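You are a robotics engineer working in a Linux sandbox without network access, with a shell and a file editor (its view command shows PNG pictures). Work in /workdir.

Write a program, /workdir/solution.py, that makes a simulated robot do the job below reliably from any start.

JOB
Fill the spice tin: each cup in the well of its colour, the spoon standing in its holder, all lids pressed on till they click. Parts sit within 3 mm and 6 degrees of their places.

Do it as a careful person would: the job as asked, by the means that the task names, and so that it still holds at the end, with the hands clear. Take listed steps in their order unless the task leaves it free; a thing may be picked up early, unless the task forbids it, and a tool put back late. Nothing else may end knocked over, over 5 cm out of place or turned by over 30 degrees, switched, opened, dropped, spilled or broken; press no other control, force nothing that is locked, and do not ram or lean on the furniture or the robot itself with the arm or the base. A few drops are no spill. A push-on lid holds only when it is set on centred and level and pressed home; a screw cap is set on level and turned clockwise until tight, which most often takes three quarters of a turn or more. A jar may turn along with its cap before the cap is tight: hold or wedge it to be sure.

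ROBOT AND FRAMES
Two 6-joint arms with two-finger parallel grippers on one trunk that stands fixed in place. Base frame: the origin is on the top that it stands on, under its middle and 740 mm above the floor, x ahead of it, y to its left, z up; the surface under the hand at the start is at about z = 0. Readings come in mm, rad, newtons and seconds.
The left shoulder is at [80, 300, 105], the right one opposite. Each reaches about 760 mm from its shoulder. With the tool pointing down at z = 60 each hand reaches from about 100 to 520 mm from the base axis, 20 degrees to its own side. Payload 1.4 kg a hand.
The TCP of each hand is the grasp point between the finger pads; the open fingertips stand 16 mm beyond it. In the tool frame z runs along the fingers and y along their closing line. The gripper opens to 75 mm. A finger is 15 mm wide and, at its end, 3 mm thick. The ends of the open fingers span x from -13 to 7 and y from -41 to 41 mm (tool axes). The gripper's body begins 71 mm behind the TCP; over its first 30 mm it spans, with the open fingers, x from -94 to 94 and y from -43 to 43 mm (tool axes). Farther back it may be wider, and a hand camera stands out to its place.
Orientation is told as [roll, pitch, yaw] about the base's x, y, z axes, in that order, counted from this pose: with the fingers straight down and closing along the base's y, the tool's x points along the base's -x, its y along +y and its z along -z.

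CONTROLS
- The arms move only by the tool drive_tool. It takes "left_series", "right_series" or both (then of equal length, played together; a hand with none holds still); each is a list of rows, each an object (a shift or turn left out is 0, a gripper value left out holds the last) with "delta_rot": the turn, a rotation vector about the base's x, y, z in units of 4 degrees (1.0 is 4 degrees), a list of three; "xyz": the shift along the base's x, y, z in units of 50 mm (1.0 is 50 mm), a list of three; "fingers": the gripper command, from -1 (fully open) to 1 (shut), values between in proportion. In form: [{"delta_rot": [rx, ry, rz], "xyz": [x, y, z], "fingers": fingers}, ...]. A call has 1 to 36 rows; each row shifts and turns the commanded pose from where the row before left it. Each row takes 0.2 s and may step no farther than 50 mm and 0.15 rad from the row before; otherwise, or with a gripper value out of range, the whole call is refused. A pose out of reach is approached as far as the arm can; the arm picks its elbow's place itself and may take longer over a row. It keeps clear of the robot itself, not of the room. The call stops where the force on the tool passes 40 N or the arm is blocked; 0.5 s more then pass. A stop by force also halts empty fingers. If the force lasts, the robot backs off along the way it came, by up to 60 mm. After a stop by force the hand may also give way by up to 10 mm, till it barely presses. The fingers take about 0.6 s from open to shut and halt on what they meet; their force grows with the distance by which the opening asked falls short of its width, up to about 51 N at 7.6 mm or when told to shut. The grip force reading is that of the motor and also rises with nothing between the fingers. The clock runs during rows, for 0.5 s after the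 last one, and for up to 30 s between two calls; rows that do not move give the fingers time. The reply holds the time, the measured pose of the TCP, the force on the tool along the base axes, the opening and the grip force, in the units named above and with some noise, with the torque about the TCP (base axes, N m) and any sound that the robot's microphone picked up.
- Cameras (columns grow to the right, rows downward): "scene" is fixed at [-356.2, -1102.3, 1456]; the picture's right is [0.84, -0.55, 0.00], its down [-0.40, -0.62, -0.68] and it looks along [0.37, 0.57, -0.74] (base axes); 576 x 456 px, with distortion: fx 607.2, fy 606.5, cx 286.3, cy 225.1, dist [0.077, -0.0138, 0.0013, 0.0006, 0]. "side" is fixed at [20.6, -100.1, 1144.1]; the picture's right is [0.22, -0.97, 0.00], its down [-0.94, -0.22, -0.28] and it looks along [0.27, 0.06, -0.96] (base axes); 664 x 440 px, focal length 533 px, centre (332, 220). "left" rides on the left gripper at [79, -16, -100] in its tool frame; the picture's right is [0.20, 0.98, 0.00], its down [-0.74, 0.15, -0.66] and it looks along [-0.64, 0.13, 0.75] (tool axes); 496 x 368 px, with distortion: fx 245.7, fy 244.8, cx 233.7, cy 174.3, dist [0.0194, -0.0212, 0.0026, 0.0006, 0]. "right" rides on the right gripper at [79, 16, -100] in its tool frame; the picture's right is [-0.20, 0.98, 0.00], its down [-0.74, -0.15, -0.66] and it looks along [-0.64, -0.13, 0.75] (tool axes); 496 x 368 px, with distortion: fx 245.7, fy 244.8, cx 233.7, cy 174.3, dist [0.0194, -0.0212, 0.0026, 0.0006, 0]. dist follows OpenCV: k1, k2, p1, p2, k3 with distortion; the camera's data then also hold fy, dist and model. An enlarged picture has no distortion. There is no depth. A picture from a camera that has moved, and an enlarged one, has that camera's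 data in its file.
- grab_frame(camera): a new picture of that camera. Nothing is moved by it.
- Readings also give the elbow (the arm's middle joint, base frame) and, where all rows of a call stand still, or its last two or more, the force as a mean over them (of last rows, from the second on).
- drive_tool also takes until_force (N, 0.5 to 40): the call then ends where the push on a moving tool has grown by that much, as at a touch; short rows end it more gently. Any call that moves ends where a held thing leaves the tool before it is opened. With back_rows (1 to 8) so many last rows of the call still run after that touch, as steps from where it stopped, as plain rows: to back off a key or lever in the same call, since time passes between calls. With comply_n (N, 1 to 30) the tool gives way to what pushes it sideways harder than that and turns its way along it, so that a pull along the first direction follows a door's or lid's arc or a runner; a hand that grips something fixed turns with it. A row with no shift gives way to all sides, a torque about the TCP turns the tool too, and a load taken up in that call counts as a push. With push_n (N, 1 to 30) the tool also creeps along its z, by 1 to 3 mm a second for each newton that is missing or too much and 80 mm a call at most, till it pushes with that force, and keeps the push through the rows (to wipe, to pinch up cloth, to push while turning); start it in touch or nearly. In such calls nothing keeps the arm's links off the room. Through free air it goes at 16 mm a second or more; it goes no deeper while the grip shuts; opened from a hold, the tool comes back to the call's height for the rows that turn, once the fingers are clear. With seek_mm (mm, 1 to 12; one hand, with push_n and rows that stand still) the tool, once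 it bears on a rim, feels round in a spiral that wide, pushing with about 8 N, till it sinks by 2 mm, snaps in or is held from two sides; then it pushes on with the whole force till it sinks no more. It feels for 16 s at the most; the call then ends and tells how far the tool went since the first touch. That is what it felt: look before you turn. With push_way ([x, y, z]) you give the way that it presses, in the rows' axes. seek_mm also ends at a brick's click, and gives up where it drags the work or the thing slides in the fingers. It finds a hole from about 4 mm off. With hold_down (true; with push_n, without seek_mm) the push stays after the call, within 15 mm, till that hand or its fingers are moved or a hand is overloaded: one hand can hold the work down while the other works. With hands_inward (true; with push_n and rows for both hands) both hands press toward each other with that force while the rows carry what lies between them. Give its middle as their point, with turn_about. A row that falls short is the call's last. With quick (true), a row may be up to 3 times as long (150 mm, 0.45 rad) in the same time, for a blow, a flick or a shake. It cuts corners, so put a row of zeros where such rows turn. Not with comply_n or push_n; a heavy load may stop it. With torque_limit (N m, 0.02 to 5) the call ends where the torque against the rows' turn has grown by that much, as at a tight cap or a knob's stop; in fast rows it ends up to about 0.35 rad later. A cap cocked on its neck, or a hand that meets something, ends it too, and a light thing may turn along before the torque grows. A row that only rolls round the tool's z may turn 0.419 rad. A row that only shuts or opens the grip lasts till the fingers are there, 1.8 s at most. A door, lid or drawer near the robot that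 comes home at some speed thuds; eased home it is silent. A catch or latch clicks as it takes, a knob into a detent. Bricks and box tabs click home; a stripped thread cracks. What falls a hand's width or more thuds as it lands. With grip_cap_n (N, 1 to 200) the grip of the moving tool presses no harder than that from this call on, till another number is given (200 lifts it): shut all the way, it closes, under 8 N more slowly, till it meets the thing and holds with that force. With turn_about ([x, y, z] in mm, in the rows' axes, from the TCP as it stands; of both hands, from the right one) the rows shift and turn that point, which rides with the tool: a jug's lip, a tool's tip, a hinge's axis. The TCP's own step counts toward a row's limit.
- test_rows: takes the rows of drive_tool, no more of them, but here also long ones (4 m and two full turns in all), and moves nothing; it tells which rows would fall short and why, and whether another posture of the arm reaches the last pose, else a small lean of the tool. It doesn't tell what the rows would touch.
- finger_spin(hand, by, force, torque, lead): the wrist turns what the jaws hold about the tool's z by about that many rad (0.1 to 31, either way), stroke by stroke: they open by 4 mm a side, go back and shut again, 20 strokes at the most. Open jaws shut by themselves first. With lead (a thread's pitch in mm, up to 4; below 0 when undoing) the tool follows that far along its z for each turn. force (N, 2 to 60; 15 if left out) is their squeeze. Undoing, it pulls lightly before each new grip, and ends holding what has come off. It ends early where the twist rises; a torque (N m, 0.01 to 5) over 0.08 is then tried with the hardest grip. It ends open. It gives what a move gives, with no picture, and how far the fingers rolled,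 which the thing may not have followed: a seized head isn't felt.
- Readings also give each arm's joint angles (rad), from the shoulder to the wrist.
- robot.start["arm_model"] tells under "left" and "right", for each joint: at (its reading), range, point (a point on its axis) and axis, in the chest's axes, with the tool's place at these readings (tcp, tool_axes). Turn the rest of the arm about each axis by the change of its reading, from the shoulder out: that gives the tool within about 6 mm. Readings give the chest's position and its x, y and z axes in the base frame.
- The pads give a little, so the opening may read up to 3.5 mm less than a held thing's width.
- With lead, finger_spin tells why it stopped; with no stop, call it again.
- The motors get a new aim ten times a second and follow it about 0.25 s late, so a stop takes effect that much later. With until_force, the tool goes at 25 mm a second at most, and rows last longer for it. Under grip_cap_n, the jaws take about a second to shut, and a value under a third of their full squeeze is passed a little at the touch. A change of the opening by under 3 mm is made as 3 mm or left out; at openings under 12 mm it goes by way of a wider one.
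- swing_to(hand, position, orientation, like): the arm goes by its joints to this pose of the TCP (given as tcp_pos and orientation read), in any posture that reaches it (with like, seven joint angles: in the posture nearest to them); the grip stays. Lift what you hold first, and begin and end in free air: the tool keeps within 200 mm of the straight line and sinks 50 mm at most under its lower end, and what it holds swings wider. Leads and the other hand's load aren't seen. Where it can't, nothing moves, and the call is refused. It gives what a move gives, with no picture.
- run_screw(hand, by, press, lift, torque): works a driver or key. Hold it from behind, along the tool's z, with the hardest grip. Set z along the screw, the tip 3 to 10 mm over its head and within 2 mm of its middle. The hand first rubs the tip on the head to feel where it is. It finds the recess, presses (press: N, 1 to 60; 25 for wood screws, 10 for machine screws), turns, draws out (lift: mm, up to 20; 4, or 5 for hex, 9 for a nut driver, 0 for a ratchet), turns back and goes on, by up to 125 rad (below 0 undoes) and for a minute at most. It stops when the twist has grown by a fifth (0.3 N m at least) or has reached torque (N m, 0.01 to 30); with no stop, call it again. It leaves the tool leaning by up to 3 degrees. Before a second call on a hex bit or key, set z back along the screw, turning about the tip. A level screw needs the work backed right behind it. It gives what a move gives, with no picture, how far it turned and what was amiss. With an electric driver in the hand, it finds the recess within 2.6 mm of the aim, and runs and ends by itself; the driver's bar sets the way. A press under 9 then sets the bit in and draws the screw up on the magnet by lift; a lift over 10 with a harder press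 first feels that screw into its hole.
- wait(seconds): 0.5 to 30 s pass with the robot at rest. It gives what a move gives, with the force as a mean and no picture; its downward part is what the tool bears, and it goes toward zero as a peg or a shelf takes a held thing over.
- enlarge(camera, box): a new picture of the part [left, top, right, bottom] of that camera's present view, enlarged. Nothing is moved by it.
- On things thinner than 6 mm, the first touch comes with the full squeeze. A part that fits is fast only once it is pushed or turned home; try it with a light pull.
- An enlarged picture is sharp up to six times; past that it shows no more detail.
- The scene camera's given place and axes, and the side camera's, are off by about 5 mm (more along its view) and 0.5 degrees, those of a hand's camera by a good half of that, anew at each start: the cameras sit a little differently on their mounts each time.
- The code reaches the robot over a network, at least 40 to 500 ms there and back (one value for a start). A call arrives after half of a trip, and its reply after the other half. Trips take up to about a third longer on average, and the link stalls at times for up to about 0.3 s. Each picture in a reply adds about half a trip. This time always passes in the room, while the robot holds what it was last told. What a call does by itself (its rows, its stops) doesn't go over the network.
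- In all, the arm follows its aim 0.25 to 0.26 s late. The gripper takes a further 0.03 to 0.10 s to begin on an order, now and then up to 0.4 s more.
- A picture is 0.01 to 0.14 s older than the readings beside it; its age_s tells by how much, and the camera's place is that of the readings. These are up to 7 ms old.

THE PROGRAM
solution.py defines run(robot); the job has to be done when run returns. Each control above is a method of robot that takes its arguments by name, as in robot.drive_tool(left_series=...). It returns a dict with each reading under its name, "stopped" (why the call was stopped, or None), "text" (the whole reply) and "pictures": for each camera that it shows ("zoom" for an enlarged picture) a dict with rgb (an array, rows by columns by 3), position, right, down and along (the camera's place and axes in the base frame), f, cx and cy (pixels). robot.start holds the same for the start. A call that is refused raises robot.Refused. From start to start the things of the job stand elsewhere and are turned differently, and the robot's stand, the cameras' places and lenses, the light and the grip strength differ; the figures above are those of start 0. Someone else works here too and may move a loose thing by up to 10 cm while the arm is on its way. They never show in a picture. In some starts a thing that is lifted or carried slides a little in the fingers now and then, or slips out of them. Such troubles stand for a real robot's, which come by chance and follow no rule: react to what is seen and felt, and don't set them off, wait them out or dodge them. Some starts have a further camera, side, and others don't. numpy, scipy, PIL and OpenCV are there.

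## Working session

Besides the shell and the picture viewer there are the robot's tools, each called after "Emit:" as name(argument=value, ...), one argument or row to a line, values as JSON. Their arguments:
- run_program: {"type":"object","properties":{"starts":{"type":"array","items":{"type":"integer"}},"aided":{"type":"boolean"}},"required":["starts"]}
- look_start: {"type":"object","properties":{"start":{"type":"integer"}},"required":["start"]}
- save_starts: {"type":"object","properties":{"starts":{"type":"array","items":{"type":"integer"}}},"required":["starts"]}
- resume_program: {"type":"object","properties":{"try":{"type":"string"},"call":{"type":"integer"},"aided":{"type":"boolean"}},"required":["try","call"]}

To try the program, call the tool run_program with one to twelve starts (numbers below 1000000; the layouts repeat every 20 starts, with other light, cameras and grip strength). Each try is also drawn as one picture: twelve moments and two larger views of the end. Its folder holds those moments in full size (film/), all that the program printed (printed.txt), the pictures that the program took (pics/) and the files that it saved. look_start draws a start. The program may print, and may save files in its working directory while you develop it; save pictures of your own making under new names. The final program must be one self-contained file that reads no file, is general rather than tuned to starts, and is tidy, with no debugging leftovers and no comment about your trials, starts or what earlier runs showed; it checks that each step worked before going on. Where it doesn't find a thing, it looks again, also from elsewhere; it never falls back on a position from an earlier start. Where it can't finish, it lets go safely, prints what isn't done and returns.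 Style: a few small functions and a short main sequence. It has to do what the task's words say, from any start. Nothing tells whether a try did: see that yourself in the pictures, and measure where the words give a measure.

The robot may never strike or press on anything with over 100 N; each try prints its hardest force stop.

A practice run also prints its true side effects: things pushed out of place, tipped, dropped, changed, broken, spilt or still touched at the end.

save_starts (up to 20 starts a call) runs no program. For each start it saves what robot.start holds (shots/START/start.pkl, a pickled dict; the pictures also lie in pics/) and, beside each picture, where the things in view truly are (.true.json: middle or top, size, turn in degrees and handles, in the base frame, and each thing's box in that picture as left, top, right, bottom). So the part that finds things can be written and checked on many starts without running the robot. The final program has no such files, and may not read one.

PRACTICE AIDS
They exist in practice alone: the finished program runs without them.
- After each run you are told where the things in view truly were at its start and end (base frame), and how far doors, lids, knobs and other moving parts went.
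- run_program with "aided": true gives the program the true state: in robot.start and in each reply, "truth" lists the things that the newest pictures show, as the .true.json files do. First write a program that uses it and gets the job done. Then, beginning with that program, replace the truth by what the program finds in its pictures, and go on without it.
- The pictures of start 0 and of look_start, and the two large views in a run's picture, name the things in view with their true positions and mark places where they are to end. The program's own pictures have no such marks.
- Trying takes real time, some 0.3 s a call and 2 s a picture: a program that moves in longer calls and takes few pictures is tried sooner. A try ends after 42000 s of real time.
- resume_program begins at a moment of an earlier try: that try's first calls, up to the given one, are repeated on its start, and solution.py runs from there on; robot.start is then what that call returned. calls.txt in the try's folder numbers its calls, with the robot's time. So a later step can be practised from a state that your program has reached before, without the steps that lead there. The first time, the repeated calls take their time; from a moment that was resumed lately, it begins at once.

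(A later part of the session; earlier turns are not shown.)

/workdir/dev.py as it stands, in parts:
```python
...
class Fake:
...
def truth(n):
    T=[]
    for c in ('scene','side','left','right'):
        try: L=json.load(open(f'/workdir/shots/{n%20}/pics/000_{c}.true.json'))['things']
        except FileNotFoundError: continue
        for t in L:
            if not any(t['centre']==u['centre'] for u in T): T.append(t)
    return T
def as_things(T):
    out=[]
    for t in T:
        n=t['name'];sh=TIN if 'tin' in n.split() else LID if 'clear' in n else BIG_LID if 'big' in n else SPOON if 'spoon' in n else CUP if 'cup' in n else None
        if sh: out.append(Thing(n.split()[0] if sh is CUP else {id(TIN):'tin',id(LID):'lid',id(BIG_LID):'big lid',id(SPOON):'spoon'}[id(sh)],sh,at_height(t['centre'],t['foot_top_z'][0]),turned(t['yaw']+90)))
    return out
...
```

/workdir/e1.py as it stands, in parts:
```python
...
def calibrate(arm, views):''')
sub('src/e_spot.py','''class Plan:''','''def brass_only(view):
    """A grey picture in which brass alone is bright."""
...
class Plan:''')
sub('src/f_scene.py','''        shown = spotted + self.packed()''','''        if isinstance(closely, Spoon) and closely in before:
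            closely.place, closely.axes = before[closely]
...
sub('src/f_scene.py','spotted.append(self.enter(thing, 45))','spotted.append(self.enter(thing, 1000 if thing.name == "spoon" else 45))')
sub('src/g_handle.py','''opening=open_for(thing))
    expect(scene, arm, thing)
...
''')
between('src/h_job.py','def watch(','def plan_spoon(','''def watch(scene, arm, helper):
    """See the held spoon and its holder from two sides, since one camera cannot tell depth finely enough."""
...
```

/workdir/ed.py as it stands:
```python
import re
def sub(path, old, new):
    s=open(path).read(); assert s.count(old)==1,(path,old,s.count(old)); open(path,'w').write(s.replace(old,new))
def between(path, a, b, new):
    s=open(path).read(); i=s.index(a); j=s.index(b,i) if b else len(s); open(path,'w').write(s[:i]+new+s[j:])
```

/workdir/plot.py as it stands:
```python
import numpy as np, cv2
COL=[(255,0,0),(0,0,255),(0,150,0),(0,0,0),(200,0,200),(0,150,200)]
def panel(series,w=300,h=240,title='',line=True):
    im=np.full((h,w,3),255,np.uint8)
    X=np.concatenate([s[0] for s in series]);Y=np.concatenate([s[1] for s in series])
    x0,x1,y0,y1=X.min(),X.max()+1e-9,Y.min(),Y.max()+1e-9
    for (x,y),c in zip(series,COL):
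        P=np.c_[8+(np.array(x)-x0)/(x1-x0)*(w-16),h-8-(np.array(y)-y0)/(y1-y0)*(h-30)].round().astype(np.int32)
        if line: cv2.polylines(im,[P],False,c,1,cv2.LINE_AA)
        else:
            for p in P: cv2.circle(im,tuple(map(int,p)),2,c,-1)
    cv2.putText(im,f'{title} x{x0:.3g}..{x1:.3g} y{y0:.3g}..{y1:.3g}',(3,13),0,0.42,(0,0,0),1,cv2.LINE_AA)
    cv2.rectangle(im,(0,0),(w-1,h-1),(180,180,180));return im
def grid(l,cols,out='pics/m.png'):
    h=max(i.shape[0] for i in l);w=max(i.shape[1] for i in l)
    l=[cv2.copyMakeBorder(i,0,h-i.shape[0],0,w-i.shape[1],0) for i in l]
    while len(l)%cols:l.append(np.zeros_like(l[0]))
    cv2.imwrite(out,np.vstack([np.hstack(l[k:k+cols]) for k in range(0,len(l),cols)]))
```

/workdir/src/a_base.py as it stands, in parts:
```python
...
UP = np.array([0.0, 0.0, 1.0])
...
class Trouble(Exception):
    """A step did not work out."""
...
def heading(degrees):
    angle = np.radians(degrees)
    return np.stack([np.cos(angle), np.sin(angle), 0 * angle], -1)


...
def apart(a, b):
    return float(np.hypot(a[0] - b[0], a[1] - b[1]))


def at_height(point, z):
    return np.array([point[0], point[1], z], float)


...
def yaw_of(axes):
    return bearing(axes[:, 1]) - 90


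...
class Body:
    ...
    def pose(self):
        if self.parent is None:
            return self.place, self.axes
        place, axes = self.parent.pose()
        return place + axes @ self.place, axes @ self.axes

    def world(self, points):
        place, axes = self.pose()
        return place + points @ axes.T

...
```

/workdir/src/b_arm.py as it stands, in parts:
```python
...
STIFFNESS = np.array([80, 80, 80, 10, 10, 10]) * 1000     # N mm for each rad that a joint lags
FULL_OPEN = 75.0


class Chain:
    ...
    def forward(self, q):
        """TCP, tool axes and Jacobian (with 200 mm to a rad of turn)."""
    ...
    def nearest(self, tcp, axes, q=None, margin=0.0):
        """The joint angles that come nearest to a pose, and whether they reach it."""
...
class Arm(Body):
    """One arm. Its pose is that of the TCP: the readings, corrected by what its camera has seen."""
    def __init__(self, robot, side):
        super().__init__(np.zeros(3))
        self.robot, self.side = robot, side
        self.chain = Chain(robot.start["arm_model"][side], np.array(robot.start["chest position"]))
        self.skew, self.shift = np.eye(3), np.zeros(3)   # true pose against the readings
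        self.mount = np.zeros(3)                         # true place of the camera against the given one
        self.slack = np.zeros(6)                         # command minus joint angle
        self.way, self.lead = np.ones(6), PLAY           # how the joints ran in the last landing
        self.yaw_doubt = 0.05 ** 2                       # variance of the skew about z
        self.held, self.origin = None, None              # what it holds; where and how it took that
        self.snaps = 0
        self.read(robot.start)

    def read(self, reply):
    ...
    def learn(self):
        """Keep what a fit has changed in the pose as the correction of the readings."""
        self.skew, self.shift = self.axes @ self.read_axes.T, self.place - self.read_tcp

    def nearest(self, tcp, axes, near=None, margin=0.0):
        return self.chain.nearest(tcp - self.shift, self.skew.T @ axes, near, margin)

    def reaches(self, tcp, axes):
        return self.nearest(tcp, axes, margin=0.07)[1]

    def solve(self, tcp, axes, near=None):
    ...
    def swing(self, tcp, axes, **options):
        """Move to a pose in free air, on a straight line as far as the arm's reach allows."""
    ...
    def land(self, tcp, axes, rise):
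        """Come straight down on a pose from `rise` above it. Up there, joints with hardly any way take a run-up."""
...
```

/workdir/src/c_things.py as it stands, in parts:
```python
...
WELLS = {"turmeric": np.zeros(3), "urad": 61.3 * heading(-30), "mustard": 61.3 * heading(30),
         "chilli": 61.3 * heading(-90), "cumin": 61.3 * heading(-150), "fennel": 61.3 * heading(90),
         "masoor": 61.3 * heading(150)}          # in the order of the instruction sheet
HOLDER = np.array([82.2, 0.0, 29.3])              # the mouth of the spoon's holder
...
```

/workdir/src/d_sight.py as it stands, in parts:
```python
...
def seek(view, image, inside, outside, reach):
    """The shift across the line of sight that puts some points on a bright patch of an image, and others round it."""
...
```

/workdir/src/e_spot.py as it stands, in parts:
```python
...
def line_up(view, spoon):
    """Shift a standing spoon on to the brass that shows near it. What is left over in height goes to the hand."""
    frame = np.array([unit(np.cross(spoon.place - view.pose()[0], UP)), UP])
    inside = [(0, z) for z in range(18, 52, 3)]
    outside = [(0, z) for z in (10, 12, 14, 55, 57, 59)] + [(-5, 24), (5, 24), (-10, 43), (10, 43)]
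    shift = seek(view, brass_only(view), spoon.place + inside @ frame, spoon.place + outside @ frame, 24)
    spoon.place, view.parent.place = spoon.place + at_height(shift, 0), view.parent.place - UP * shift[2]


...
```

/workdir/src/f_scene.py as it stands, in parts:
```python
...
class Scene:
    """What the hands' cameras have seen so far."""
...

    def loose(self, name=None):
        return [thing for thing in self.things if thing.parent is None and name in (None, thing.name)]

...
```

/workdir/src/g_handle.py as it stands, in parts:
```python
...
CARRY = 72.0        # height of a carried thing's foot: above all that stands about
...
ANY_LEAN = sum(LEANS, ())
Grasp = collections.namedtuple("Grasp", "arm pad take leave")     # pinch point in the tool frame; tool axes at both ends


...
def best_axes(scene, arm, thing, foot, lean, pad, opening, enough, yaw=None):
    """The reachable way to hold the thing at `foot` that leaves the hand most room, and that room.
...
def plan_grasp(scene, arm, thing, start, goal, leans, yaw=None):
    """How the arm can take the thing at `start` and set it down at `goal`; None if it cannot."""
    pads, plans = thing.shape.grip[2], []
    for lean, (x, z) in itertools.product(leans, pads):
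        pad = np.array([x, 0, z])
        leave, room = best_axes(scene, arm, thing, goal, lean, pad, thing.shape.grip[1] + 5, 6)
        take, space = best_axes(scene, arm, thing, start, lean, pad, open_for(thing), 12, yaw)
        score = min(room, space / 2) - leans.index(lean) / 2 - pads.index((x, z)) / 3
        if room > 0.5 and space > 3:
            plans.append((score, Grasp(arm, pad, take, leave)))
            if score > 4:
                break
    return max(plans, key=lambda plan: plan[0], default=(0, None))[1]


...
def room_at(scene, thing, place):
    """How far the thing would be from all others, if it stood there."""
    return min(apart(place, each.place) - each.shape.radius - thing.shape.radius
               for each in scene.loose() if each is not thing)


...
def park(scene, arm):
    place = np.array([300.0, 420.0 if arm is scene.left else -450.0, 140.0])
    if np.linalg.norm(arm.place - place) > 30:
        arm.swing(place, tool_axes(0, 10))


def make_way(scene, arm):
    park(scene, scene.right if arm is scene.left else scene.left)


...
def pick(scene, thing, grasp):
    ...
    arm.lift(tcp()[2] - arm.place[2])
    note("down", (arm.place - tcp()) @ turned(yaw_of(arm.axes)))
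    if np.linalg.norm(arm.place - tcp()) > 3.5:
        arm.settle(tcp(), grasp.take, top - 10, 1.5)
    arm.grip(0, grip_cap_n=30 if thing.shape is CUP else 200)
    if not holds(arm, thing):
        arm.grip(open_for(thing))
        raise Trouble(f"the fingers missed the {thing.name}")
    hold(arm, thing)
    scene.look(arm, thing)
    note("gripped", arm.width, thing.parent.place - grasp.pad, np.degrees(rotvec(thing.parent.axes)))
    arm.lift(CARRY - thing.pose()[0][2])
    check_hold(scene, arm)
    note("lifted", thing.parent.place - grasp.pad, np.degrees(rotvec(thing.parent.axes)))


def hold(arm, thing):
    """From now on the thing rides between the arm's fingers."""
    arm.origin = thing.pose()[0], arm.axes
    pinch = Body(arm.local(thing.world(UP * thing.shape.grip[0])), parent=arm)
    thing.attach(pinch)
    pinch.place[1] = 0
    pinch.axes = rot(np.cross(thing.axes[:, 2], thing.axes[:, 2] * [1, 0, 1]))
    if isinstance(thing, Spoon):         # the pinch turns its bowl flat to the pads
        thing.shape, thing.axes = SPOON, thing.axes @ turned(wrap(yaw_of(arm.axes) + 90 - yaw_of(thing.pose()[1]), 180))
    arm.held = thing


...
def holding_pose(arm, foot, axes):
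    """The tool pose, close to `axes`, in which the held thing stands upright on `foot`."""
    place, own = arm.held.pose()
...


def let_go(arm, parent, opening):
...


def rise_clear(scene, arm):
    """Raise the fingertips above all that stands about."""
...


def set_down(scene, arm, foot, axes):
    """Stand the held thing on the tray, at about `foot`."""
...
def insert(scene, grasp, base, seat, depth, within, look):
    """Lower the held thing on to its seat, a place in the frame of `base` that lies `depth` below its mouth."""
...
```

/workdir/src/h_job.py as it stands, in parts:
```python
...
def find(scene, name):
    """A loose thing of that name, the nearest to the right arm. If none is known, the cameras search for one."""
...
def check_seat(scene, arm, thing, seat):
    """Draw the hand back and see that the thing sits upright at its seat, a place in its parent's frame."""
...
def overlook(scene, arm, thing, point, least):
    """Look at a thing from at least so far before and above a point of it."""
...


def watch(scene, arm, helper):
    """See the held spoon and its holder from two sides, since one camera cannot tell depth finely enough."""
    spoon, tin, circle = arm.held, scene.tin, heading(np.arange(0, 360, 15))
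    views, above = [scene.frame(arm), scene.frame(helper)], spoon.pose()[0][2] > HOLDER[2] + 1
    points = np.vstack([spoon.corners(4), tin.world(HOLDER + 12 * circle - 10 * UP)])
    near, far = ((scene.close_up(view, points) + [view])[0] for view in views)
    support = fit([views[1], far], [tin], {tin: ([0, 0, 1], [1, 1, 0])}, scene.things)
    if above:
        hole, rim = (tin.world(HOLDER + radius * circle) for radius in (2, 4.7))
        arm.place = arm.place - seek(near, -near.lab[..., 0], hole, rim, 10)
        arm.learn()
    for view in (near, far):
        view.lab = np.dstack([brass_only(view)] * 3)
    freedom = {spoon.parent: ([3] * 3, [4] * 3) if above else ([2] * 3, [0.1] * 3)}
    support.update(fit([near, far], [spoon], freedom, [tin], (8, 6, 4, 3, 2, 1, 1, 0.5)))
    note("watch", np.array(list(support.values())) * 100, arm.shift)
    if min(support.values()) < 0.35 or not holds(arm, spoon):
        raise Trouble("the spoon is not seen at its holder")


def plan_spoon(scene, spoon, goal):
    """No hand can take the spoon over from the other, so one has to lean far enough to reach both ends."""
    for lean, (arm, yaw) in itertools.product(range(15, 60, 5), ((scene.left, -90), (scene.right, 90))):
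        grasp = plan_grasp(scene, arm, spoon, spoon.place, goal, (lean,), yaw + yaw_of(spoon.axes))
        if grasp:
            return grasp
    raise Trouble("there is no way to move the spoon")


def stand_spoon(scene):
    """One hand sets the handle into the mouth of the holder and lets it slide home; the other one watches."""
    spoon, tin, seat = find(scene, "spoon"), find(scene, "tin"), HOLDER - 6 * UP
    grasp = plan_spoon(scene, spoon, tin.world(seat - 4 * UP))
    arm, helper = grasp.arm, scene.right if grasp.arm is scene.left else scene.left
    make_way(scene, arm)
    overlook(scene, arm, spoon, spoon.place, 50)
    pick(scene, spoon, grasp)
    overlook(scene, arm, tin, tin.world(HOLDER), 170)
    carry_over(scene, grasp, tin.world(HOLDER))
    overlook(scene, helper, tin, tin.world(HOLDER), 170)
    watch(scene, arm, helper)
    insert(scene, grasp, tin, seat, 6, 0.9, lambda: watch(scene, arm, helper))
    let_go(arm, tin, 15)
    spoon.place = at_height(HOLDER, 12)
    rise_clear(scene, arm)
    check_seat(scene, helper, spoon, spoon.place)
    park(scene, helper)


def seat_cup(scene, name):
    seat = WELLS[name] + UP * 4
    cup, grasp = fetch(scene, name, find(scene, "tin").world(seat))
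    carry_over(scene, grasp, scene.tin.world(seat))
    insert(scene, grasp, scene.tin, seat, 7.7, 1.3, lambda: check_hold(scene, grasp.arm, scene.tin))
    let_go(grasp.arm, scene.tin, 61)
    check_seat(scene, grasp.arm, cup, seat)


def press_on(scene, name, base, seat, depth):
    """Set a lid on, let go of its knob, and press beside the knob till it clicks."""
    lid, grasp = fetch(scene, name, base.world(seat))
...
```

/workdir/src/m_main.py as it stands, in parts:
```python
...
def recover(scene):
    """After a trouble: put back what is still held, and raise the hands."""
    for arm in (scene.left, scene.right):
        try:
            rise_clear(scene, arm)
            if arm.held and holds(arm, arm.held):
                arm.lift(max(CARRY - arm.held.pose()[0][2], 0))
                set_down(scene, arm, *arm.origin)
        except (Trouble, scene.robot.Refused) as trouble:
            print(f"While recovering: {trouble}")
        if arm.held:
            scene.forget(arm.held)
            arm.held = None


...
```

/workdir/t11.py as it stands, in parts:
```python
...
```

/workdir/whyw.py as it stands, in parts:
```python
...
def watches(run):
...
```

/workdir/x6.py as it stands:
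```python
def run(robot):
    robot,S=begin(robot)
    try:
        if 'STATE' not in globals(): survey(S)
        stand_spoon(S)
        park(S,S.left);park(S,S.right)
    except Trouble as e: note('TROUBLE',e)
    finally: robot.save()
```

```bash
cd /workdir && python t11.py 021_start4 right 84 104 | cut -c1-170; python t11.py 022_start1 left 74 86 | cut -c1-170; cat t9.py; python t9.py 2>&1 | cut -c1-150
```

```text
84 6 cmd [ 3.7  0.3 58.5] got [ 2.6  0.2 41.5] foot [ 3.1  0.3 41.5] dq [   0  -60 -118  167    1    3] F [ 0. -1. -2.]
85 13 cmd [ -3.5  -0.1 -57.7] got [ -2.1  -0.3 -39.4] foot [ -2.4  -0.2 -39.4] dq [  -2   55  118 -168   -5   -2] F [ 0. -1.  2.]
90 6 cmd [ 3.9  0.3 59.2] got [ 2.7  1.6 39.8] foot [ 3.2  1.7 39.8] dq [   5  -55 -116  162    5    7] F [ 0. -2. -2.]
91 13 cmd [ -3.8  -0.1 -57.7] got [ -2.6   0.  -38.4] foot [ -2.5  -0.3 -38.4] dq [   4   48  124 -175    7   -3] F [ 0. -1.  1.]
92 6 cmd [ 4.   0.3 57.7] got [ 2.2 -0.2 39.9] foot [ 2.9 -0.1 39.9] dq [   0  -61 -108  155    2    2] F [-1. -0. -2.]
93 13 cmd [ -4.   -0.8 -57.7] got [ -2.7  -1.2 -40.5] foot [ -3.1  -1.3 -40.5] dq [  -4   58  118 -166   -5   -4] F [-0. -1.  1.]
98 3 cmd [ -0.4  -0.  -12.9] got [  0.1   0.8 -13. ] foot [  0.3   0.8 -13. ] dq [  3  28  37 -68   3   0] F [ 1. -1.  2.]
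103 4 cmd [0 0 0] got [0.  0.1 0. ] foot [-0.   0.2  0. ] dq [ 0  0  1 -2  2  5] F [ 1. -1.  2.]
104 5 cmd [ 4.9  0.4 47.6] got [ 1.8  0.1 30.4] foot [ 2.3  0.1 30.4] dq [ -1 -58 -77 124  -2  -1] F [-0. -0. -2.]
74 13 cmd [ 11.1   1.3 -30.8] got [  9.1   5.2 -50.1] foot [  7.    6.8 -50.1] dq [-23  31 113 -91 -21   5] F [ 3. -3.  2.]
75 6 cmd [-3.9  5.7 23.4] got [ 0.   0.7 45.9] foot [ 0.4  0.1 45.9] dq [   0   99 -371  257    2    2] F [-2.  3. -0.]
76 13 cmd [  4.5  -7.1 -21.5] got [  1.3  -1.6 -46. ] foot [  0.9  -1.1 -46. ] dq [  -1  -89  354 -251   -2    4] F [ 3. -4.  2.]
77 6 cmd [-4.1  6.1 21.2] got [-0.8  0.9 42.2] foot [-0.4  0.3 42.2] dq [   0   63 -285  207   -1    0] F [-0.  2. -0.]
78 13 cmd [  4.   -7.4 -19.2] got [ -1.5   0.  -42.1] foot [ -2.4   0.9 -42.1] dq [  -1  -63  279 -191  -11   -4] F [ 3. -4.  2.]
79 6 cmd [-5.9  8.7 19.2] got [-1.3  1.2 45.8] foot [-0.8  0.4 45.8] dq [   1   76 -326  232    0    0] F [-3.  3. -1.]
80 13 cmd [  6.8 -10.1 -17.2] got [  5.6  -7.7 -41.2] foot [  6.4  -8.6 -41.2] dq [   0  -88  352 -291    2    0] F [ 3. -5.  2.]
81 6 cmd [-0.9  1.4 18.3] got [ 0.6 -1.7 42.2] foot [ 1.  -2.5 42.2] dq [   0   93 -341  229   -2    2] F [-2.  4. -0.]
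82 13 cmd [  0.3  -0.2 -18.2] got [ -1.6   5.2 -46.1] foot [ -2.6   6.9 -46.1] dq [  -1  -83  326 -201    6    0] F [ 4. -5.  0.]
from dev import *
import dev;dev.note=lambda *a:None;dev.expect=lambda *a:None
for n in range(20):
    st=pickle.load(open(f'shots/{n}/start.pkl','rb'));S=Scene(Fake(st));S.things=as_things(truth(n));S.tin=tin=S.loose('tin')[0]
    if not S.loose('spoon'): print(n,'no spoon');continue
    sp=S.loose('spoon')[0];sp.shape=SPOON_IN_STAND
    try: g=plan_spoon(S,sp,tin.world(HOLDER-10*UP))
    except Trouble: print(n,'FAIL');continue
    out=[]
    for a in(S.left,S.right): a.swing=lambda p,A,a=a:out.append('%s%d%s'%(a.side[0],p[2]-10,'' if a.reaches(p,A) else '!'))
    h=S.right if g.arm is S.left else S.left
    overlook(S,g.arm,sp,sp.place,110);overlook(S,g.arm,tin,tin.world(HOLDER),170);overlook(S,h,tin,tin.world(HOLDER),170)
    room=lambda foot,A,o:min(e.gap(foot+UP*43+(hand_points(g.arm,o)-g.pad)@A.T) for e in S.things if e is not sp)
    print(n,g.arm.side,'lean %d take %d leave %d spoonyaw %d final-tin %d room %.0f %.0f'%(round(np.degrees(np.arccos(-g.take[2,2]))),yaw_of(g.take),yaw_of(g.leave),yaw_of(sp.axes),wrap(yaw_of(g.leave)+90-yaw_of(tin.axes),180),room(sp.place,g.take,32),room(tin.world(HOLDER-10*UP),g.leave,15)),*out)
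0 left lean 30 take -72 leave -37 spoonyaw 0 final-tin 46 room 76 5 l135 l170 r170
1 left lean 45 take -89 leave -35 spoonyaw 1 final-tin 53 room 80 4 l135 l170 r170
2 left lean 35 take -70 leave -25 spoonyaw 2 final-tin 54 room 75 5 l135 l170 r170
3 left lean 35 take -71 leave -38 spoonyaw 1 final-tin 52 room 75 5 l135 l170 r170
4 right lean 50 take 74 leave 4 spoonyaw 2 final-tin -86 room 13 7 r135 r170 l170
5 left lean 50 take -84 leave -39 spoonyaw 0 final-tin 52 room 78 4 l135 l170 r170
6 right lean 45 take 81 leave 0 spoonyaw 3 final-tin 88 room 28 8 r135 r170 l180
7 left lean 30 take -76 leave -42 spoonyaw -4 final-tin 47 room 75 5 l135 l170 r170
8 left lean 35 take -70 leave -35 spoonyaw 2 final-tin 52 room 75 5 l135 l170 r170
9 right lean 55 take 76 leave 7 spoonyaw -2 final-tin -84 room 22 7 r135 r170 l170
10 right lean 35 take 66 leave 0 spoonyaw 0 final-tin 87 room 23 7 r135 r170 l170
11 left lean 40 take -70 leave -39 spoonyaw 2 final-tin 58 room 75 5 l135 l170 r170
12 left lean 45 take -77 leave -31 spoonyaw -5 final-tin 64 room 74 5 l135 l170 r170
13 left lean 45 take -84 leave -51 spoonyaw 0 final-tin 27 room 78 3 l135 l170 r170
14 no spoon
15 left lean 35 take -74 leave -32 spoonyaw 4 final-tin 54 room 77 5 l135 l170 r170
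16 no spoon
17 left lean 55 take -84 leave -25 spoonyaw 0 final-tin 64 room 77 5 l135 l170 r170
18 left lean 35 take -72 leave -39 spoonyaw 0 final-tin 52 room 75 5 l135 l170 r170
19 left lean 25 take -79 leave -50 spoonyaw -1 final-tin 34 room 78 4 l135 l170 r170
```

```bash
cd /workdir && cat > t12.py <<'E'
from show import *
for run,side,calls in(('021_start1','left',(95,96,110,111,133)),('021_start4','right',(84,85,98)),('022_start1','left',(79,80,82))):
    d=pickle.load(open(f'/workdir/runs/{run}/log.pkl','rb'));a=Arm(Fake(d['start']),side)
    for n in calls: a.read(d['log'][n-1]['r']);print(run,n,a.q,a.read_tcp,np.linalg.svd(a.chain.forward(a.q)[2])[1][-1])
c=a.chain;print(c.limits,c.points,c.rest)
for e in np.arange(1.2,3.2,.1):
    q=c.rest.copy();q[2]=e;q[3]=0;print(round(e,1),np.linalg.norm(c.forward(q)[0]-200*0-c.points[1]).round(),np.linalg.det(c.forward(np.r_[q[:3],.5,q[4:]])[2]).round(-9)/1e9,end=' | ')
E
python t12.py
```

```text
021_start1 95 [1.02 0.86 0.83 0.59 1.94 0.32] [ 427.4 -204.3  123.1] 35.895898834598306
021_start1 96 [1.02 0.86 0.98 0.44 1.93 0.32] [ 427.1 -206.    84.7] 44.1788042228041
021_start1 110 [1.01 1.1  0.34 0.91 1.92 0.34] [ 432.1 -209.7  122.4] 6.3872484465416886
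021_start1 111 [1.01 0.99 0.73 0.64 1.92 0.33] [ 431.  -208.    76.1] 30.688818708778655
021_start1 133 [1.   1.03 0.62 0.72 1.9  0.35] [ 434.  -209.7   81.8] 24.228729723928126
021_start4 84 [ 0.07 -0.16  2.25  0.13  1.54 -0.05] [ 442.9 -270.1  114.1] 87.29403224208161
021_start4 85 [ 0.07 -0.1   2.37 -0.03  1.53 -0.05] [ 440.8 -270.4   74.7] 86.8512822986367
021_start4 98 [ 0.08 -0.09  2.42 -0.13  1.55 -0.05] [ 440.5 -269.4   62.5] 85.8936646713066
022_start1 79 [0.97 1.07 0.36 0.96 1.78 0.26] [ 428.1 -197.4  122.2] 8.153833154025472
022_start1 80 [0.97 0.98 0.72 0.67 1.78 0.26] [ 433.7 -205.1   81. ] 30.046849591992487
022_start1 82 [0.97 0.99 0.7  0.69 1.78 0.26] [ 432.7 -201.6   77.1] 29.070173798938274
[[-2.58  3.02]
 [-1.54  2.06]
 [ 0.03  3.05]
 [-1.54  1.54]
 [ 0.03  3.11]
 [-2.06  2.06]] [[ 60.3 300.   64.1]
 [ 80.3 299.8 105. ]
 [191.7 298.6 344.4]
 [443.  296.1 365.8]
 [482.4 295.7 291.7]
 [442.9 295.7 256.5]] [0.01 0.44 1.29 1.42 1.56 0.02]
1.2 637.0 193049.0 | 1.3 618.0 205061.0 | 1.4 598.0 213454.0 | 1.5 576.0 217987.0 | 1.6 554.0 218552.0 | 1.7 530.0 215182.0 | 1.8 505.0 208043.0 | 1.9 480.0 197434.0 | 2.0 454.0 183769.0 | 2.1 428.0 167563.0 | 2.2 402.0 149414.0 | 2.3 375.0 129975.0 | 2.4 350.0 109932.0 | 2.5 324.0 89977.0 | 2.6 300.0 70782.0 | 2.7 278.0 52969.0 | 2.8 258.0 37095.0 | 2.9 242.0 23622.0 | 3.0 230.0 12909.0 | 3.1 223.0 5191.0 | 
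```

```bash
cd /workdir && cat t6.py && python - <<'E'
from ed import *
sub('src/b_arm.py','''        return self.nearest(tcp, axes, margin=0.07)[1]
''','''        """Whether the pose can be had clear of the joints' limits, and with the elbow bent enough to steer finely."""
        q, reached = self.nearest(tcp, axes, margin=0.07)
        return reached and q[2] > LEAST_BEND
''')
sub('src/b_arm.py','FULL_OPEN = 75.0\n','FULL_OPEN = 75.0\nLEAST_BEND = 0.7                                  # reading of the elbow; the arm is straight at about 0.25\n')
sub('src/h_job.py','range(15, 60, 5)','range(15, 70, 5)')
E
python t9.py 2>&1 | cut -c1-100
```

```text
from dev import *
note=lambda *a:None
import dev;dev.note=note
for n in range(20):
    st=pickle.load(open(f'shots/{n}/start.pkl','rb'));S=Scene(Fake(st));S.things=as_things(truth(n));S.tin=S.loose('tin')[0]
    S.homes=[t.place for t in S.loose() if t.place[1]>S.tin.place[1]+100];out=[];t0=time.process_time()
    if n==0: print([len(lookouts(S,a,s)) for a in(S.right,S.left) for s in((0,0),(-70,65),(30,-60))])
    for sp in S.loose('spoon'): sp.parent=S.tin;sp.place=at_height(HOLDER,4);sp.axes=np.eye(3)
    def desc(g): return '%d'%round(np.degrees(np.arccos(-g.take[2,2])))
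    def pick(S,t,g): out.append(('L' if g.arm is S.left else 'R')+desc(g))
    def set_down(S,a,spot,ax): cur.place=spot;out[-1]+='>'
    dev.pick=pick;dev.set_down=set_down
    def do(name,base,seat):
        global cur
        if not S.loose(name): out.append('('+name+')');return
        cur=find(S,name)
        try: t,g=fetch(S,name,base.world(seat))
        except Trouble as e: out.append('FAIL:'+name);t=cur;g=None
        if g and t.shape is CUP:
            P=base.world(seat)+UP*38.5+(hand_points(g.arm,61)-g.pad)@g.leave.T;out[-1]+='[%.1f]'%min(e.gap(P) for e in S.things if e is not t)
        t.parent=base;t.place=seat;t.axes=np.eye(3)
    for w in WELLS: do(w,S.tin,WELLS[w]+UP*4)
    for w in WELLS:
        if S.packed(w): do('lid',S.packed(w)[0],UP*37)
    do('big lid',S.tin,UP*41)
    print(n,' '.join(out).replace('> ','>'),'%.0fs'%(time.process_time()-t0))
0 left lean 35 take -72 leave -31 spoonyaw 0 final-tin 52 room 75 5 l135 l170 r170
1 left lean 50 take -83 leave -29 spoonyaw 1 final-tin 59 room 78 5 l135 l170 r170
2 left lean 40 take -70 leave -19 spoonyaw 2 final-tin 60 room 75 5 l135 l170 r170
3 left lean 40 take -71 leave -32 spoonyaw 1 final-tin 58 room 75 5 l135 l170 r170
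4 right lean 55 take 80 leave 4 spoonyaw 2 final-tin -86 room 21 7 r135 r170 l180
5 left lean 55 take -84 leave -33 spoonyaw 0 final-tin 58 room 77 4 l135 l170 r170
6 right lean 50 take 81 leave 0 spoonyaw 3 final-tin 88 room 26 8 r135 r170 l180
7 left lean 30 take -76 leave -42 spoonyaw -4 final-tin 47 room 75 5 l135 l170 r170
8 left lean 40 take -70 leave -29 spoonyaw 2 final-tin 58 room 75 5 l135 l170 r170
9 right lean 55 take 70 leave 7 spoonyaw -2 final-tin -84 room 15 7 r135 r170 l180
10 right lean 40 take 72 leave 0 spoonyaw 0 final-tin 87 room 18 8 r135 r170 l170
11 left lean 45 take -70 leave -33 spoonyaw 2 final-tin 64 room 73 5 l135 l170 r170
12 left lean 45 take -77 leave -31 spoonyaw -5 final-tin 64 room 74 5 l135 l170 r170
13 left lean 50 take -84 leave -51 spoonyaw 0 final-tin 27 room 78 3 l135 l170 r170
14 no spoon
15 left lean 35 take -74 leave -44 spoonyaw 4 final-tin 42 room 77 4 l135 l170 r170
16 no spoon
17 left lean 55 take -84 leave -37 spoonyaw 0 final-tin 52 room 77 4 l135 l170 r170
18 left lean 40 take -72 leave -33 spoonyaw 0 final-tin 58 room 75 5 l135 l170 r170
19 left lean 30 take -79 leave -38 spoonyaw -1 final-tin 46 room 78 5 l135 l170 r170
```

```bash
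cd /workdir && time python t6.py 2>&1 | sed 's/\[[0-9.]*\]//g' | cut -c1-190
```

```text
[6, 6, 6, 5, 4, 5]
0 L10>R35 L10>R35 R10 L10>R10 R20 L10>R10 L10>R10 R10 R10 R10 L10>R10 L10>R10 L10>R10 L10>R10 (big lid) 9s
1 R20 L10>R10 R10 R15 R10 L10>R10 R10 R10 R10 R10 R10 L10>R10 L10>R10 L10>R10 (big lid) 3s
2 L10>R35 L10>R35 R15 L10>R10 R20 L10>R10 L10>R10 R10 R10 R10 L10>R10 L10>R10 L10>R10 L10>R10 (big lid) 8s
3 L10>R25 L10>R25 R10 L10>R10 R15 L10>R10 R20 R10 R10 R10 L10>R10 L10>R10 L10>R10 L10>R10 (big lid) 7s
4 R10 L10>R10 R10 R10 R10 L10>R10 R10 R10 R10 R10 R15 L20>R10 L10>R10 L10>R10 (big lid) 3s
5 L10>R10 L10>R10 R10 R20 R10 L10>R10 R10 R10 R10 R10 R20 L15>R10 L10>R10 L10>R10 (big lid) 3s
6 R10 R15 R10 R10 R10 R20 R10 R10 R10 R10 R10 R20 L10>R10 L10>R10 (big lid) 2s
7 L10>R20 L10>R20 R10 L10>R10 R10 L10>R10 L10>R10 R10 R10 R10 R20 L10>R10 L10>R10 L10>R10 (big lid) 6s
8 L10>R25 L10>R25 R15 L10>R10 R20 L10>R25 L10>R10 R10 R10 R15 L10>R10 L10>R10 L10>R10 L10>R10 (big lid) 11s
9 R15 L10>R10 R10 R10 R10 L10>R10 R10 R10 R10 R10 R10 L15>R10 L10>R10 L10>R10 (big lid) 2s
10 R10 R10 R10 R10 R10 R20 R10 R10 R10 R10 R10 R10 L10>R10 L10>R10 (big lid) 2s
11 L10>R25 L10>R25 R15 L10>R10 R20 L10>R10 L10>R10 R10 R10 R10 L10>R10 L10>R10 L10>R10 L10>R10 (big lid) 9s
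12 L10>R20 L10>R20 R10 L10>R10 R10 L10>R10 R20 R10 R10 R10 R20 L10>R10 L10>R10 L10>R10 (big lid) 5s
13 L10>R10 L10>R10 R10 R20 R10 L10>R10 R10 R10 R10 R10 L10>R10 L10>R10 L10>R10 (lid) R10 2s
14 L10>R25 L10>R25 R10 L10>R10 R20 L10>R10 L10>R10 R10 R10 R10 L10>R10 L10>R10 L10>R10 L10>R10 R10 8s
15 L10>R30 L10>R30 R10 L10>R10 R20 L10>R10 L10>R10 R10 R10 R10 L10>R10 L10>R10 L10>R10 L10>R10 (big lid) 9s
16 L10>R35 L10>R35 R15 L10>R10 R20 L10>R15 L10>R10 R10 R10 R15 L10>R10 L10>R10 L10>R10 L10>R10 R10 10s
17 L10>R10 L10>R10 R10 R20 R10 L10>R10 R10 R10 R10 R10 R20 L15>R10 L10>R10 L10>R10 (big lid) 3s
18 L10>R25 L10>R25 R10 L10>R10 R15 L10>R10 R20 R10 R10 R10 L10>R10 L10>R10 L10>R10 L10>R10 (big lid) 7s
19 L10>R30 L10>R30 R10 L10>R10 R15 L10>R10 L10>R10 R10 R10 R10 L10>R10 L10>R10 L10>R10 L10>R10 (big lid) 7s
real	1m57.620s
user	1m57.077s
sys	0m0.076s
```

```bash
cd /workdir && cat > t13.py <<'E'
from dev import *
import dev;dev.note=lambda *a:None
for n in (0,2,15):
    st=pickle.load(open(f'shots/{n}/start.pkl','rb'));S=Scene(Fake(st));S.things=as_things(truth(n));S.tin=S.loose('tin')[0]
    S.homes=[t.place for t in S.loose() if t.place[1]>S.tin.place[1]+100]
    for sp in S.loose('spoon'): sp.parent=S.tin;sp.place=at_height(HOLDER,12);sp.axes=np.eye(3)
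    thing=S.loose('turmeric')[0];goal=S.tin.world(UP*4)
    spots = {tuple(((a + b) / 2).round()) for a, b in itertools.combinations_with_replacement(S.homes, 2)}
    spots = [np.array(spot) for spot in spots if room_at(S, thing, spot) > 8]
    spots.sort(key=lambda spot: apart(spot, S.right.chain.base) - 3 * min(room_at(S, thing, spot), 30))
    print(n,S.tin.place,[(s[:2].tolist(),round(apart(s,S.right.chain.base))) for s in spots[:3]],'tin from left',apart(goal,S.left.chain.base))
    pad=np.array([-1,0,10])
    for lean in (15,20,25,30,35):
        o=[best_axes(S,a,thing,p,lean,pad,op,12) for a,p,op in((S.right,spots[0],75),(S.right,goal,61),(S.left,goal,61),(S.left,S.tin.world(WELLS['urad']+UP*4),61))]
        print('  ',lean,[(None if A is None else round(yaw_of(A)),round(r,1)) for A,r in o])
E
python t13.py
```

```text
0 [377. -86.   0.] [([289.0, 140.0], 496), ([238.0, 278.0], 605), ([393.0, 140.0], 552)] tin from left 499.2805323663241
   15 [(None, -inf), (34, 12), (None, -inf), (None, -inf)]
   20 [(None, -inf), (34, 12), (None, -inf), (None, -inf)]
   25 [(-267, np.float64(6.0)), (34, 12), (-51, 12), (None, -inf)]
   30 [(9, np.float64(6.0)), (34, 12), (-51, 12), (None, -inf)]
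   35 [(3, np.float64(7.9)), (34, 12), (-51, 12), (-30, np.float64(5.9))]
2 [ 393. -106.    0.] [([302.0, 138.0], 500), ([244.0, 274.0], 603), ([245.0, 274.0], 603)] tin from left 525.0952294584288
   15 [(None, -inf), (30, 12), (None, -inf), (None, -inf)]
   20 [(None, -inf), (30, 12), (None, -inf), (None, -inf)]
   25 [(-269, np.float64(7.0)), (30, 12), (None, -inf), (None, -inf)]
   30 [(-269, np.float64(6.4)), (30, 12), (-51, 12), (None, -inf)]
   35 [(1, np.float64(8.6)), (30, 12), (-51, 12), (None, -inf)]
15 [ 383. -100.    0.] [([302.0, 126.0], 490), ([240.0, 260.0], 588), ([405.0, 134.0], 554)] tin from left 514.26998745795
   15 [(None, -inf), (32, 12), (None, -inf), (None, -inf)]
   20 [(78, np.float64(0.3)), (32, 12), (None, -inf), (None, -inf)]
   25 [(12, np.float64(6.7)), (32, 12), (-51, 12), (None, -inf)]
   30 [(6, np.float64(9.2)), (32, 12), (-51, 12), (None, -inf)]
   35 [(6, np.float64(7.9)), (32, 12), (-51, 12), (None, -inf)]
```

```bash
cd /workdir && cat > e2.py <<'E'
from ed import *
sub('src/g_handle.py','score = min(room, space / 2) - leans.index(lean) / 2 - pads.index((x, z)) / 3','score = min(room, space / 2) - (lean - leans[0]) / 6 - pads.index((x, z)) / 3')
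sub('src/g_handle.py','Grasp(arm, pad, take, leave)','Grasp(arm, pad, take, leave, start)')
sub('src/g_handle.py','''Grasp = collections.namedtuple("Grasp", "arm pad take leave")     # pinch point in the tool frame; tool axes at both ends
''','''# The pinch point in the tool frame, the tool's axes at the start and at the goal, and where the thing stood.
Grasp = collections.namedtuple("Grasp", "arm pad take leave start")
''')
sub('src/g_handle.py','    hold(arm, thing)\n','    hold(thing, grasp)\n')
sub('src/g_handle.py','''def hold(arm, thing):
    """From now on the thing rides between the arm's fingers."""
    arm.origin = thing.pose()[0], arm.axes
''','''def hold(thing, grasp):
    """From now on the thing rides between the arm's fingers."""
    arm = grasp.arm
''')
sub('src/g_handle.py','    arm.held = thing\n','    arm.held, arm.grasp = thing, grasp\n')
sub('src/b_arm.py','self.held, self.origin = None, None              # what it holds; where and how it took that','self.held, self.grasp = None, None               # what it holds, and how')
sub('src/m_main.py','set_down(scene, arm, *arm.origin)','set_down(scene, arm, arm.grasp.start, arm.grasp.take)')
sub('src/h_job.py','HOLDER[2] + 1\n','HOLDER[2] + 2.5\n')
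between('src/h_job.py','def plan_spoon(','def seat_cup(','''def plan_spoon(scene, spoon, goal):
    """No hand can take the spoon over from the other, so one has to lean far enough to reach both ends."""
    for lean, (arm, yaw) in itertools.product(range(15, 70, 5), ((scene.left, -90), (scene.right, 90))):
        grasp = plan_grasp(scene, arm, spoon, spoon.place, goal, (lean,), yaw + yaw_of(spoon.axes))
        if grasp:
            return grasp
    raise Trouble("there is no way to move the spoon")


def fetch_spoon(scene):
    """Pick the spoon up, unless a hand holds it already."""
    for arm in (scene.left, scene.right):
        if arm.held:
            return arm.held, arm.grasp
    spoon = find(scene, "spoon")
    grasp = plan_spoon(scene, spoon, find(scene, "tin").world(HOLDER - 10 * UP))
    make_way(scene, grasp.arm)
    overlook(scene, grasp.arm, spoon, spoon.place, 50)
    pick(scene, spoon, grasp)
    return spoon, grasp


def stand_spoon(scene):
    """One hand sets the handle into the mouth of the holder and lets it slide home; the other one watches."""
    spoon, grasp = fetch_spoon(scene)
    arm, helper, tin = grasp.arm, scene.other(grasp.arm), find(scene, "tin")
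    make_way(scene, arm)
    overlook(scene, arm, tin, tin.world(HOLDER), 170)
    mouth = tin.world(HOLDER)
    arm.swing(*holding_pose(arm, at_height(mouth, CARRY + 3), grasp.leave))
    overlook(scene, helper, tin, mouth, 170)
    arm.adjust(tin.world(HOLDER) - mouth)           # both hands now count from the same mouth
    scene.last_look.pop(arm)
    arm.land(*holding_pose(arm, at_height(tin.world(HOLDER), 58), grasp.leave), CARRY - 58)
    watch(scene, arm, helper)
    short = 0.7 * heading(yaw_of(grasp.leave) - yaw_of(tin.axes))       # a tip that meets the rim slides outward
    insert(scene, grasp, tin, HOLDER - 6 * UP - short, 5, 0.9, lambda: watch(scene, arm, helper))
    let_go(arm, tin, 15)
    spoon.place = at_height(HOLDER, 12)
    rise_clear(scene, arm)
    check_seat(scene, helper, spoon, spoon.place)
    park(scene, helper)


''')
sub('src/h_job.py','''        arm.place = arm.place - seek(near, -near.lab[..., 0], hole, rim, 10)
        arm.learn()
''','''        arm.adjust(-seek(near, -near.lab[..., 0], hole, rim, 10))
''')
sub('src/b_arm.py','''    def nearest(self, tcp, axes, near=None, margin=0.0):
        return self.chain''','''    def adjust(self, shift):
        """Take the hand to be elsewhere than was thought."""
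        self.place, self.shift = self.place + shift, self.shift + shift

    def nearest(self, tcp, axes, near=None, margin=0.0):
        return self.chain''')
sub('src/e_spot.py','''    spoon.place, view.parent.place = spoon.place + at_height(shift, 0), view.parent.place - UP * shift[2]
''','''    spoon.place = spoon.place + at_height(shift, 0)
    view.parent.adjust(-shift[2] * UP)
''')
sub('src/f_scene.py','''    def loose(self''','''    def other(self, arm):
        return self.right if arm is self.left else self.left

    def loose(self''')
sub('src/g_handle.py','park(scene, scene.right if arm is scene.left else scene.left)','park(scene, scene.other(arm))')
E
python e2.py && ./build.sh x6.py
```

```text
1274 solution.py
```

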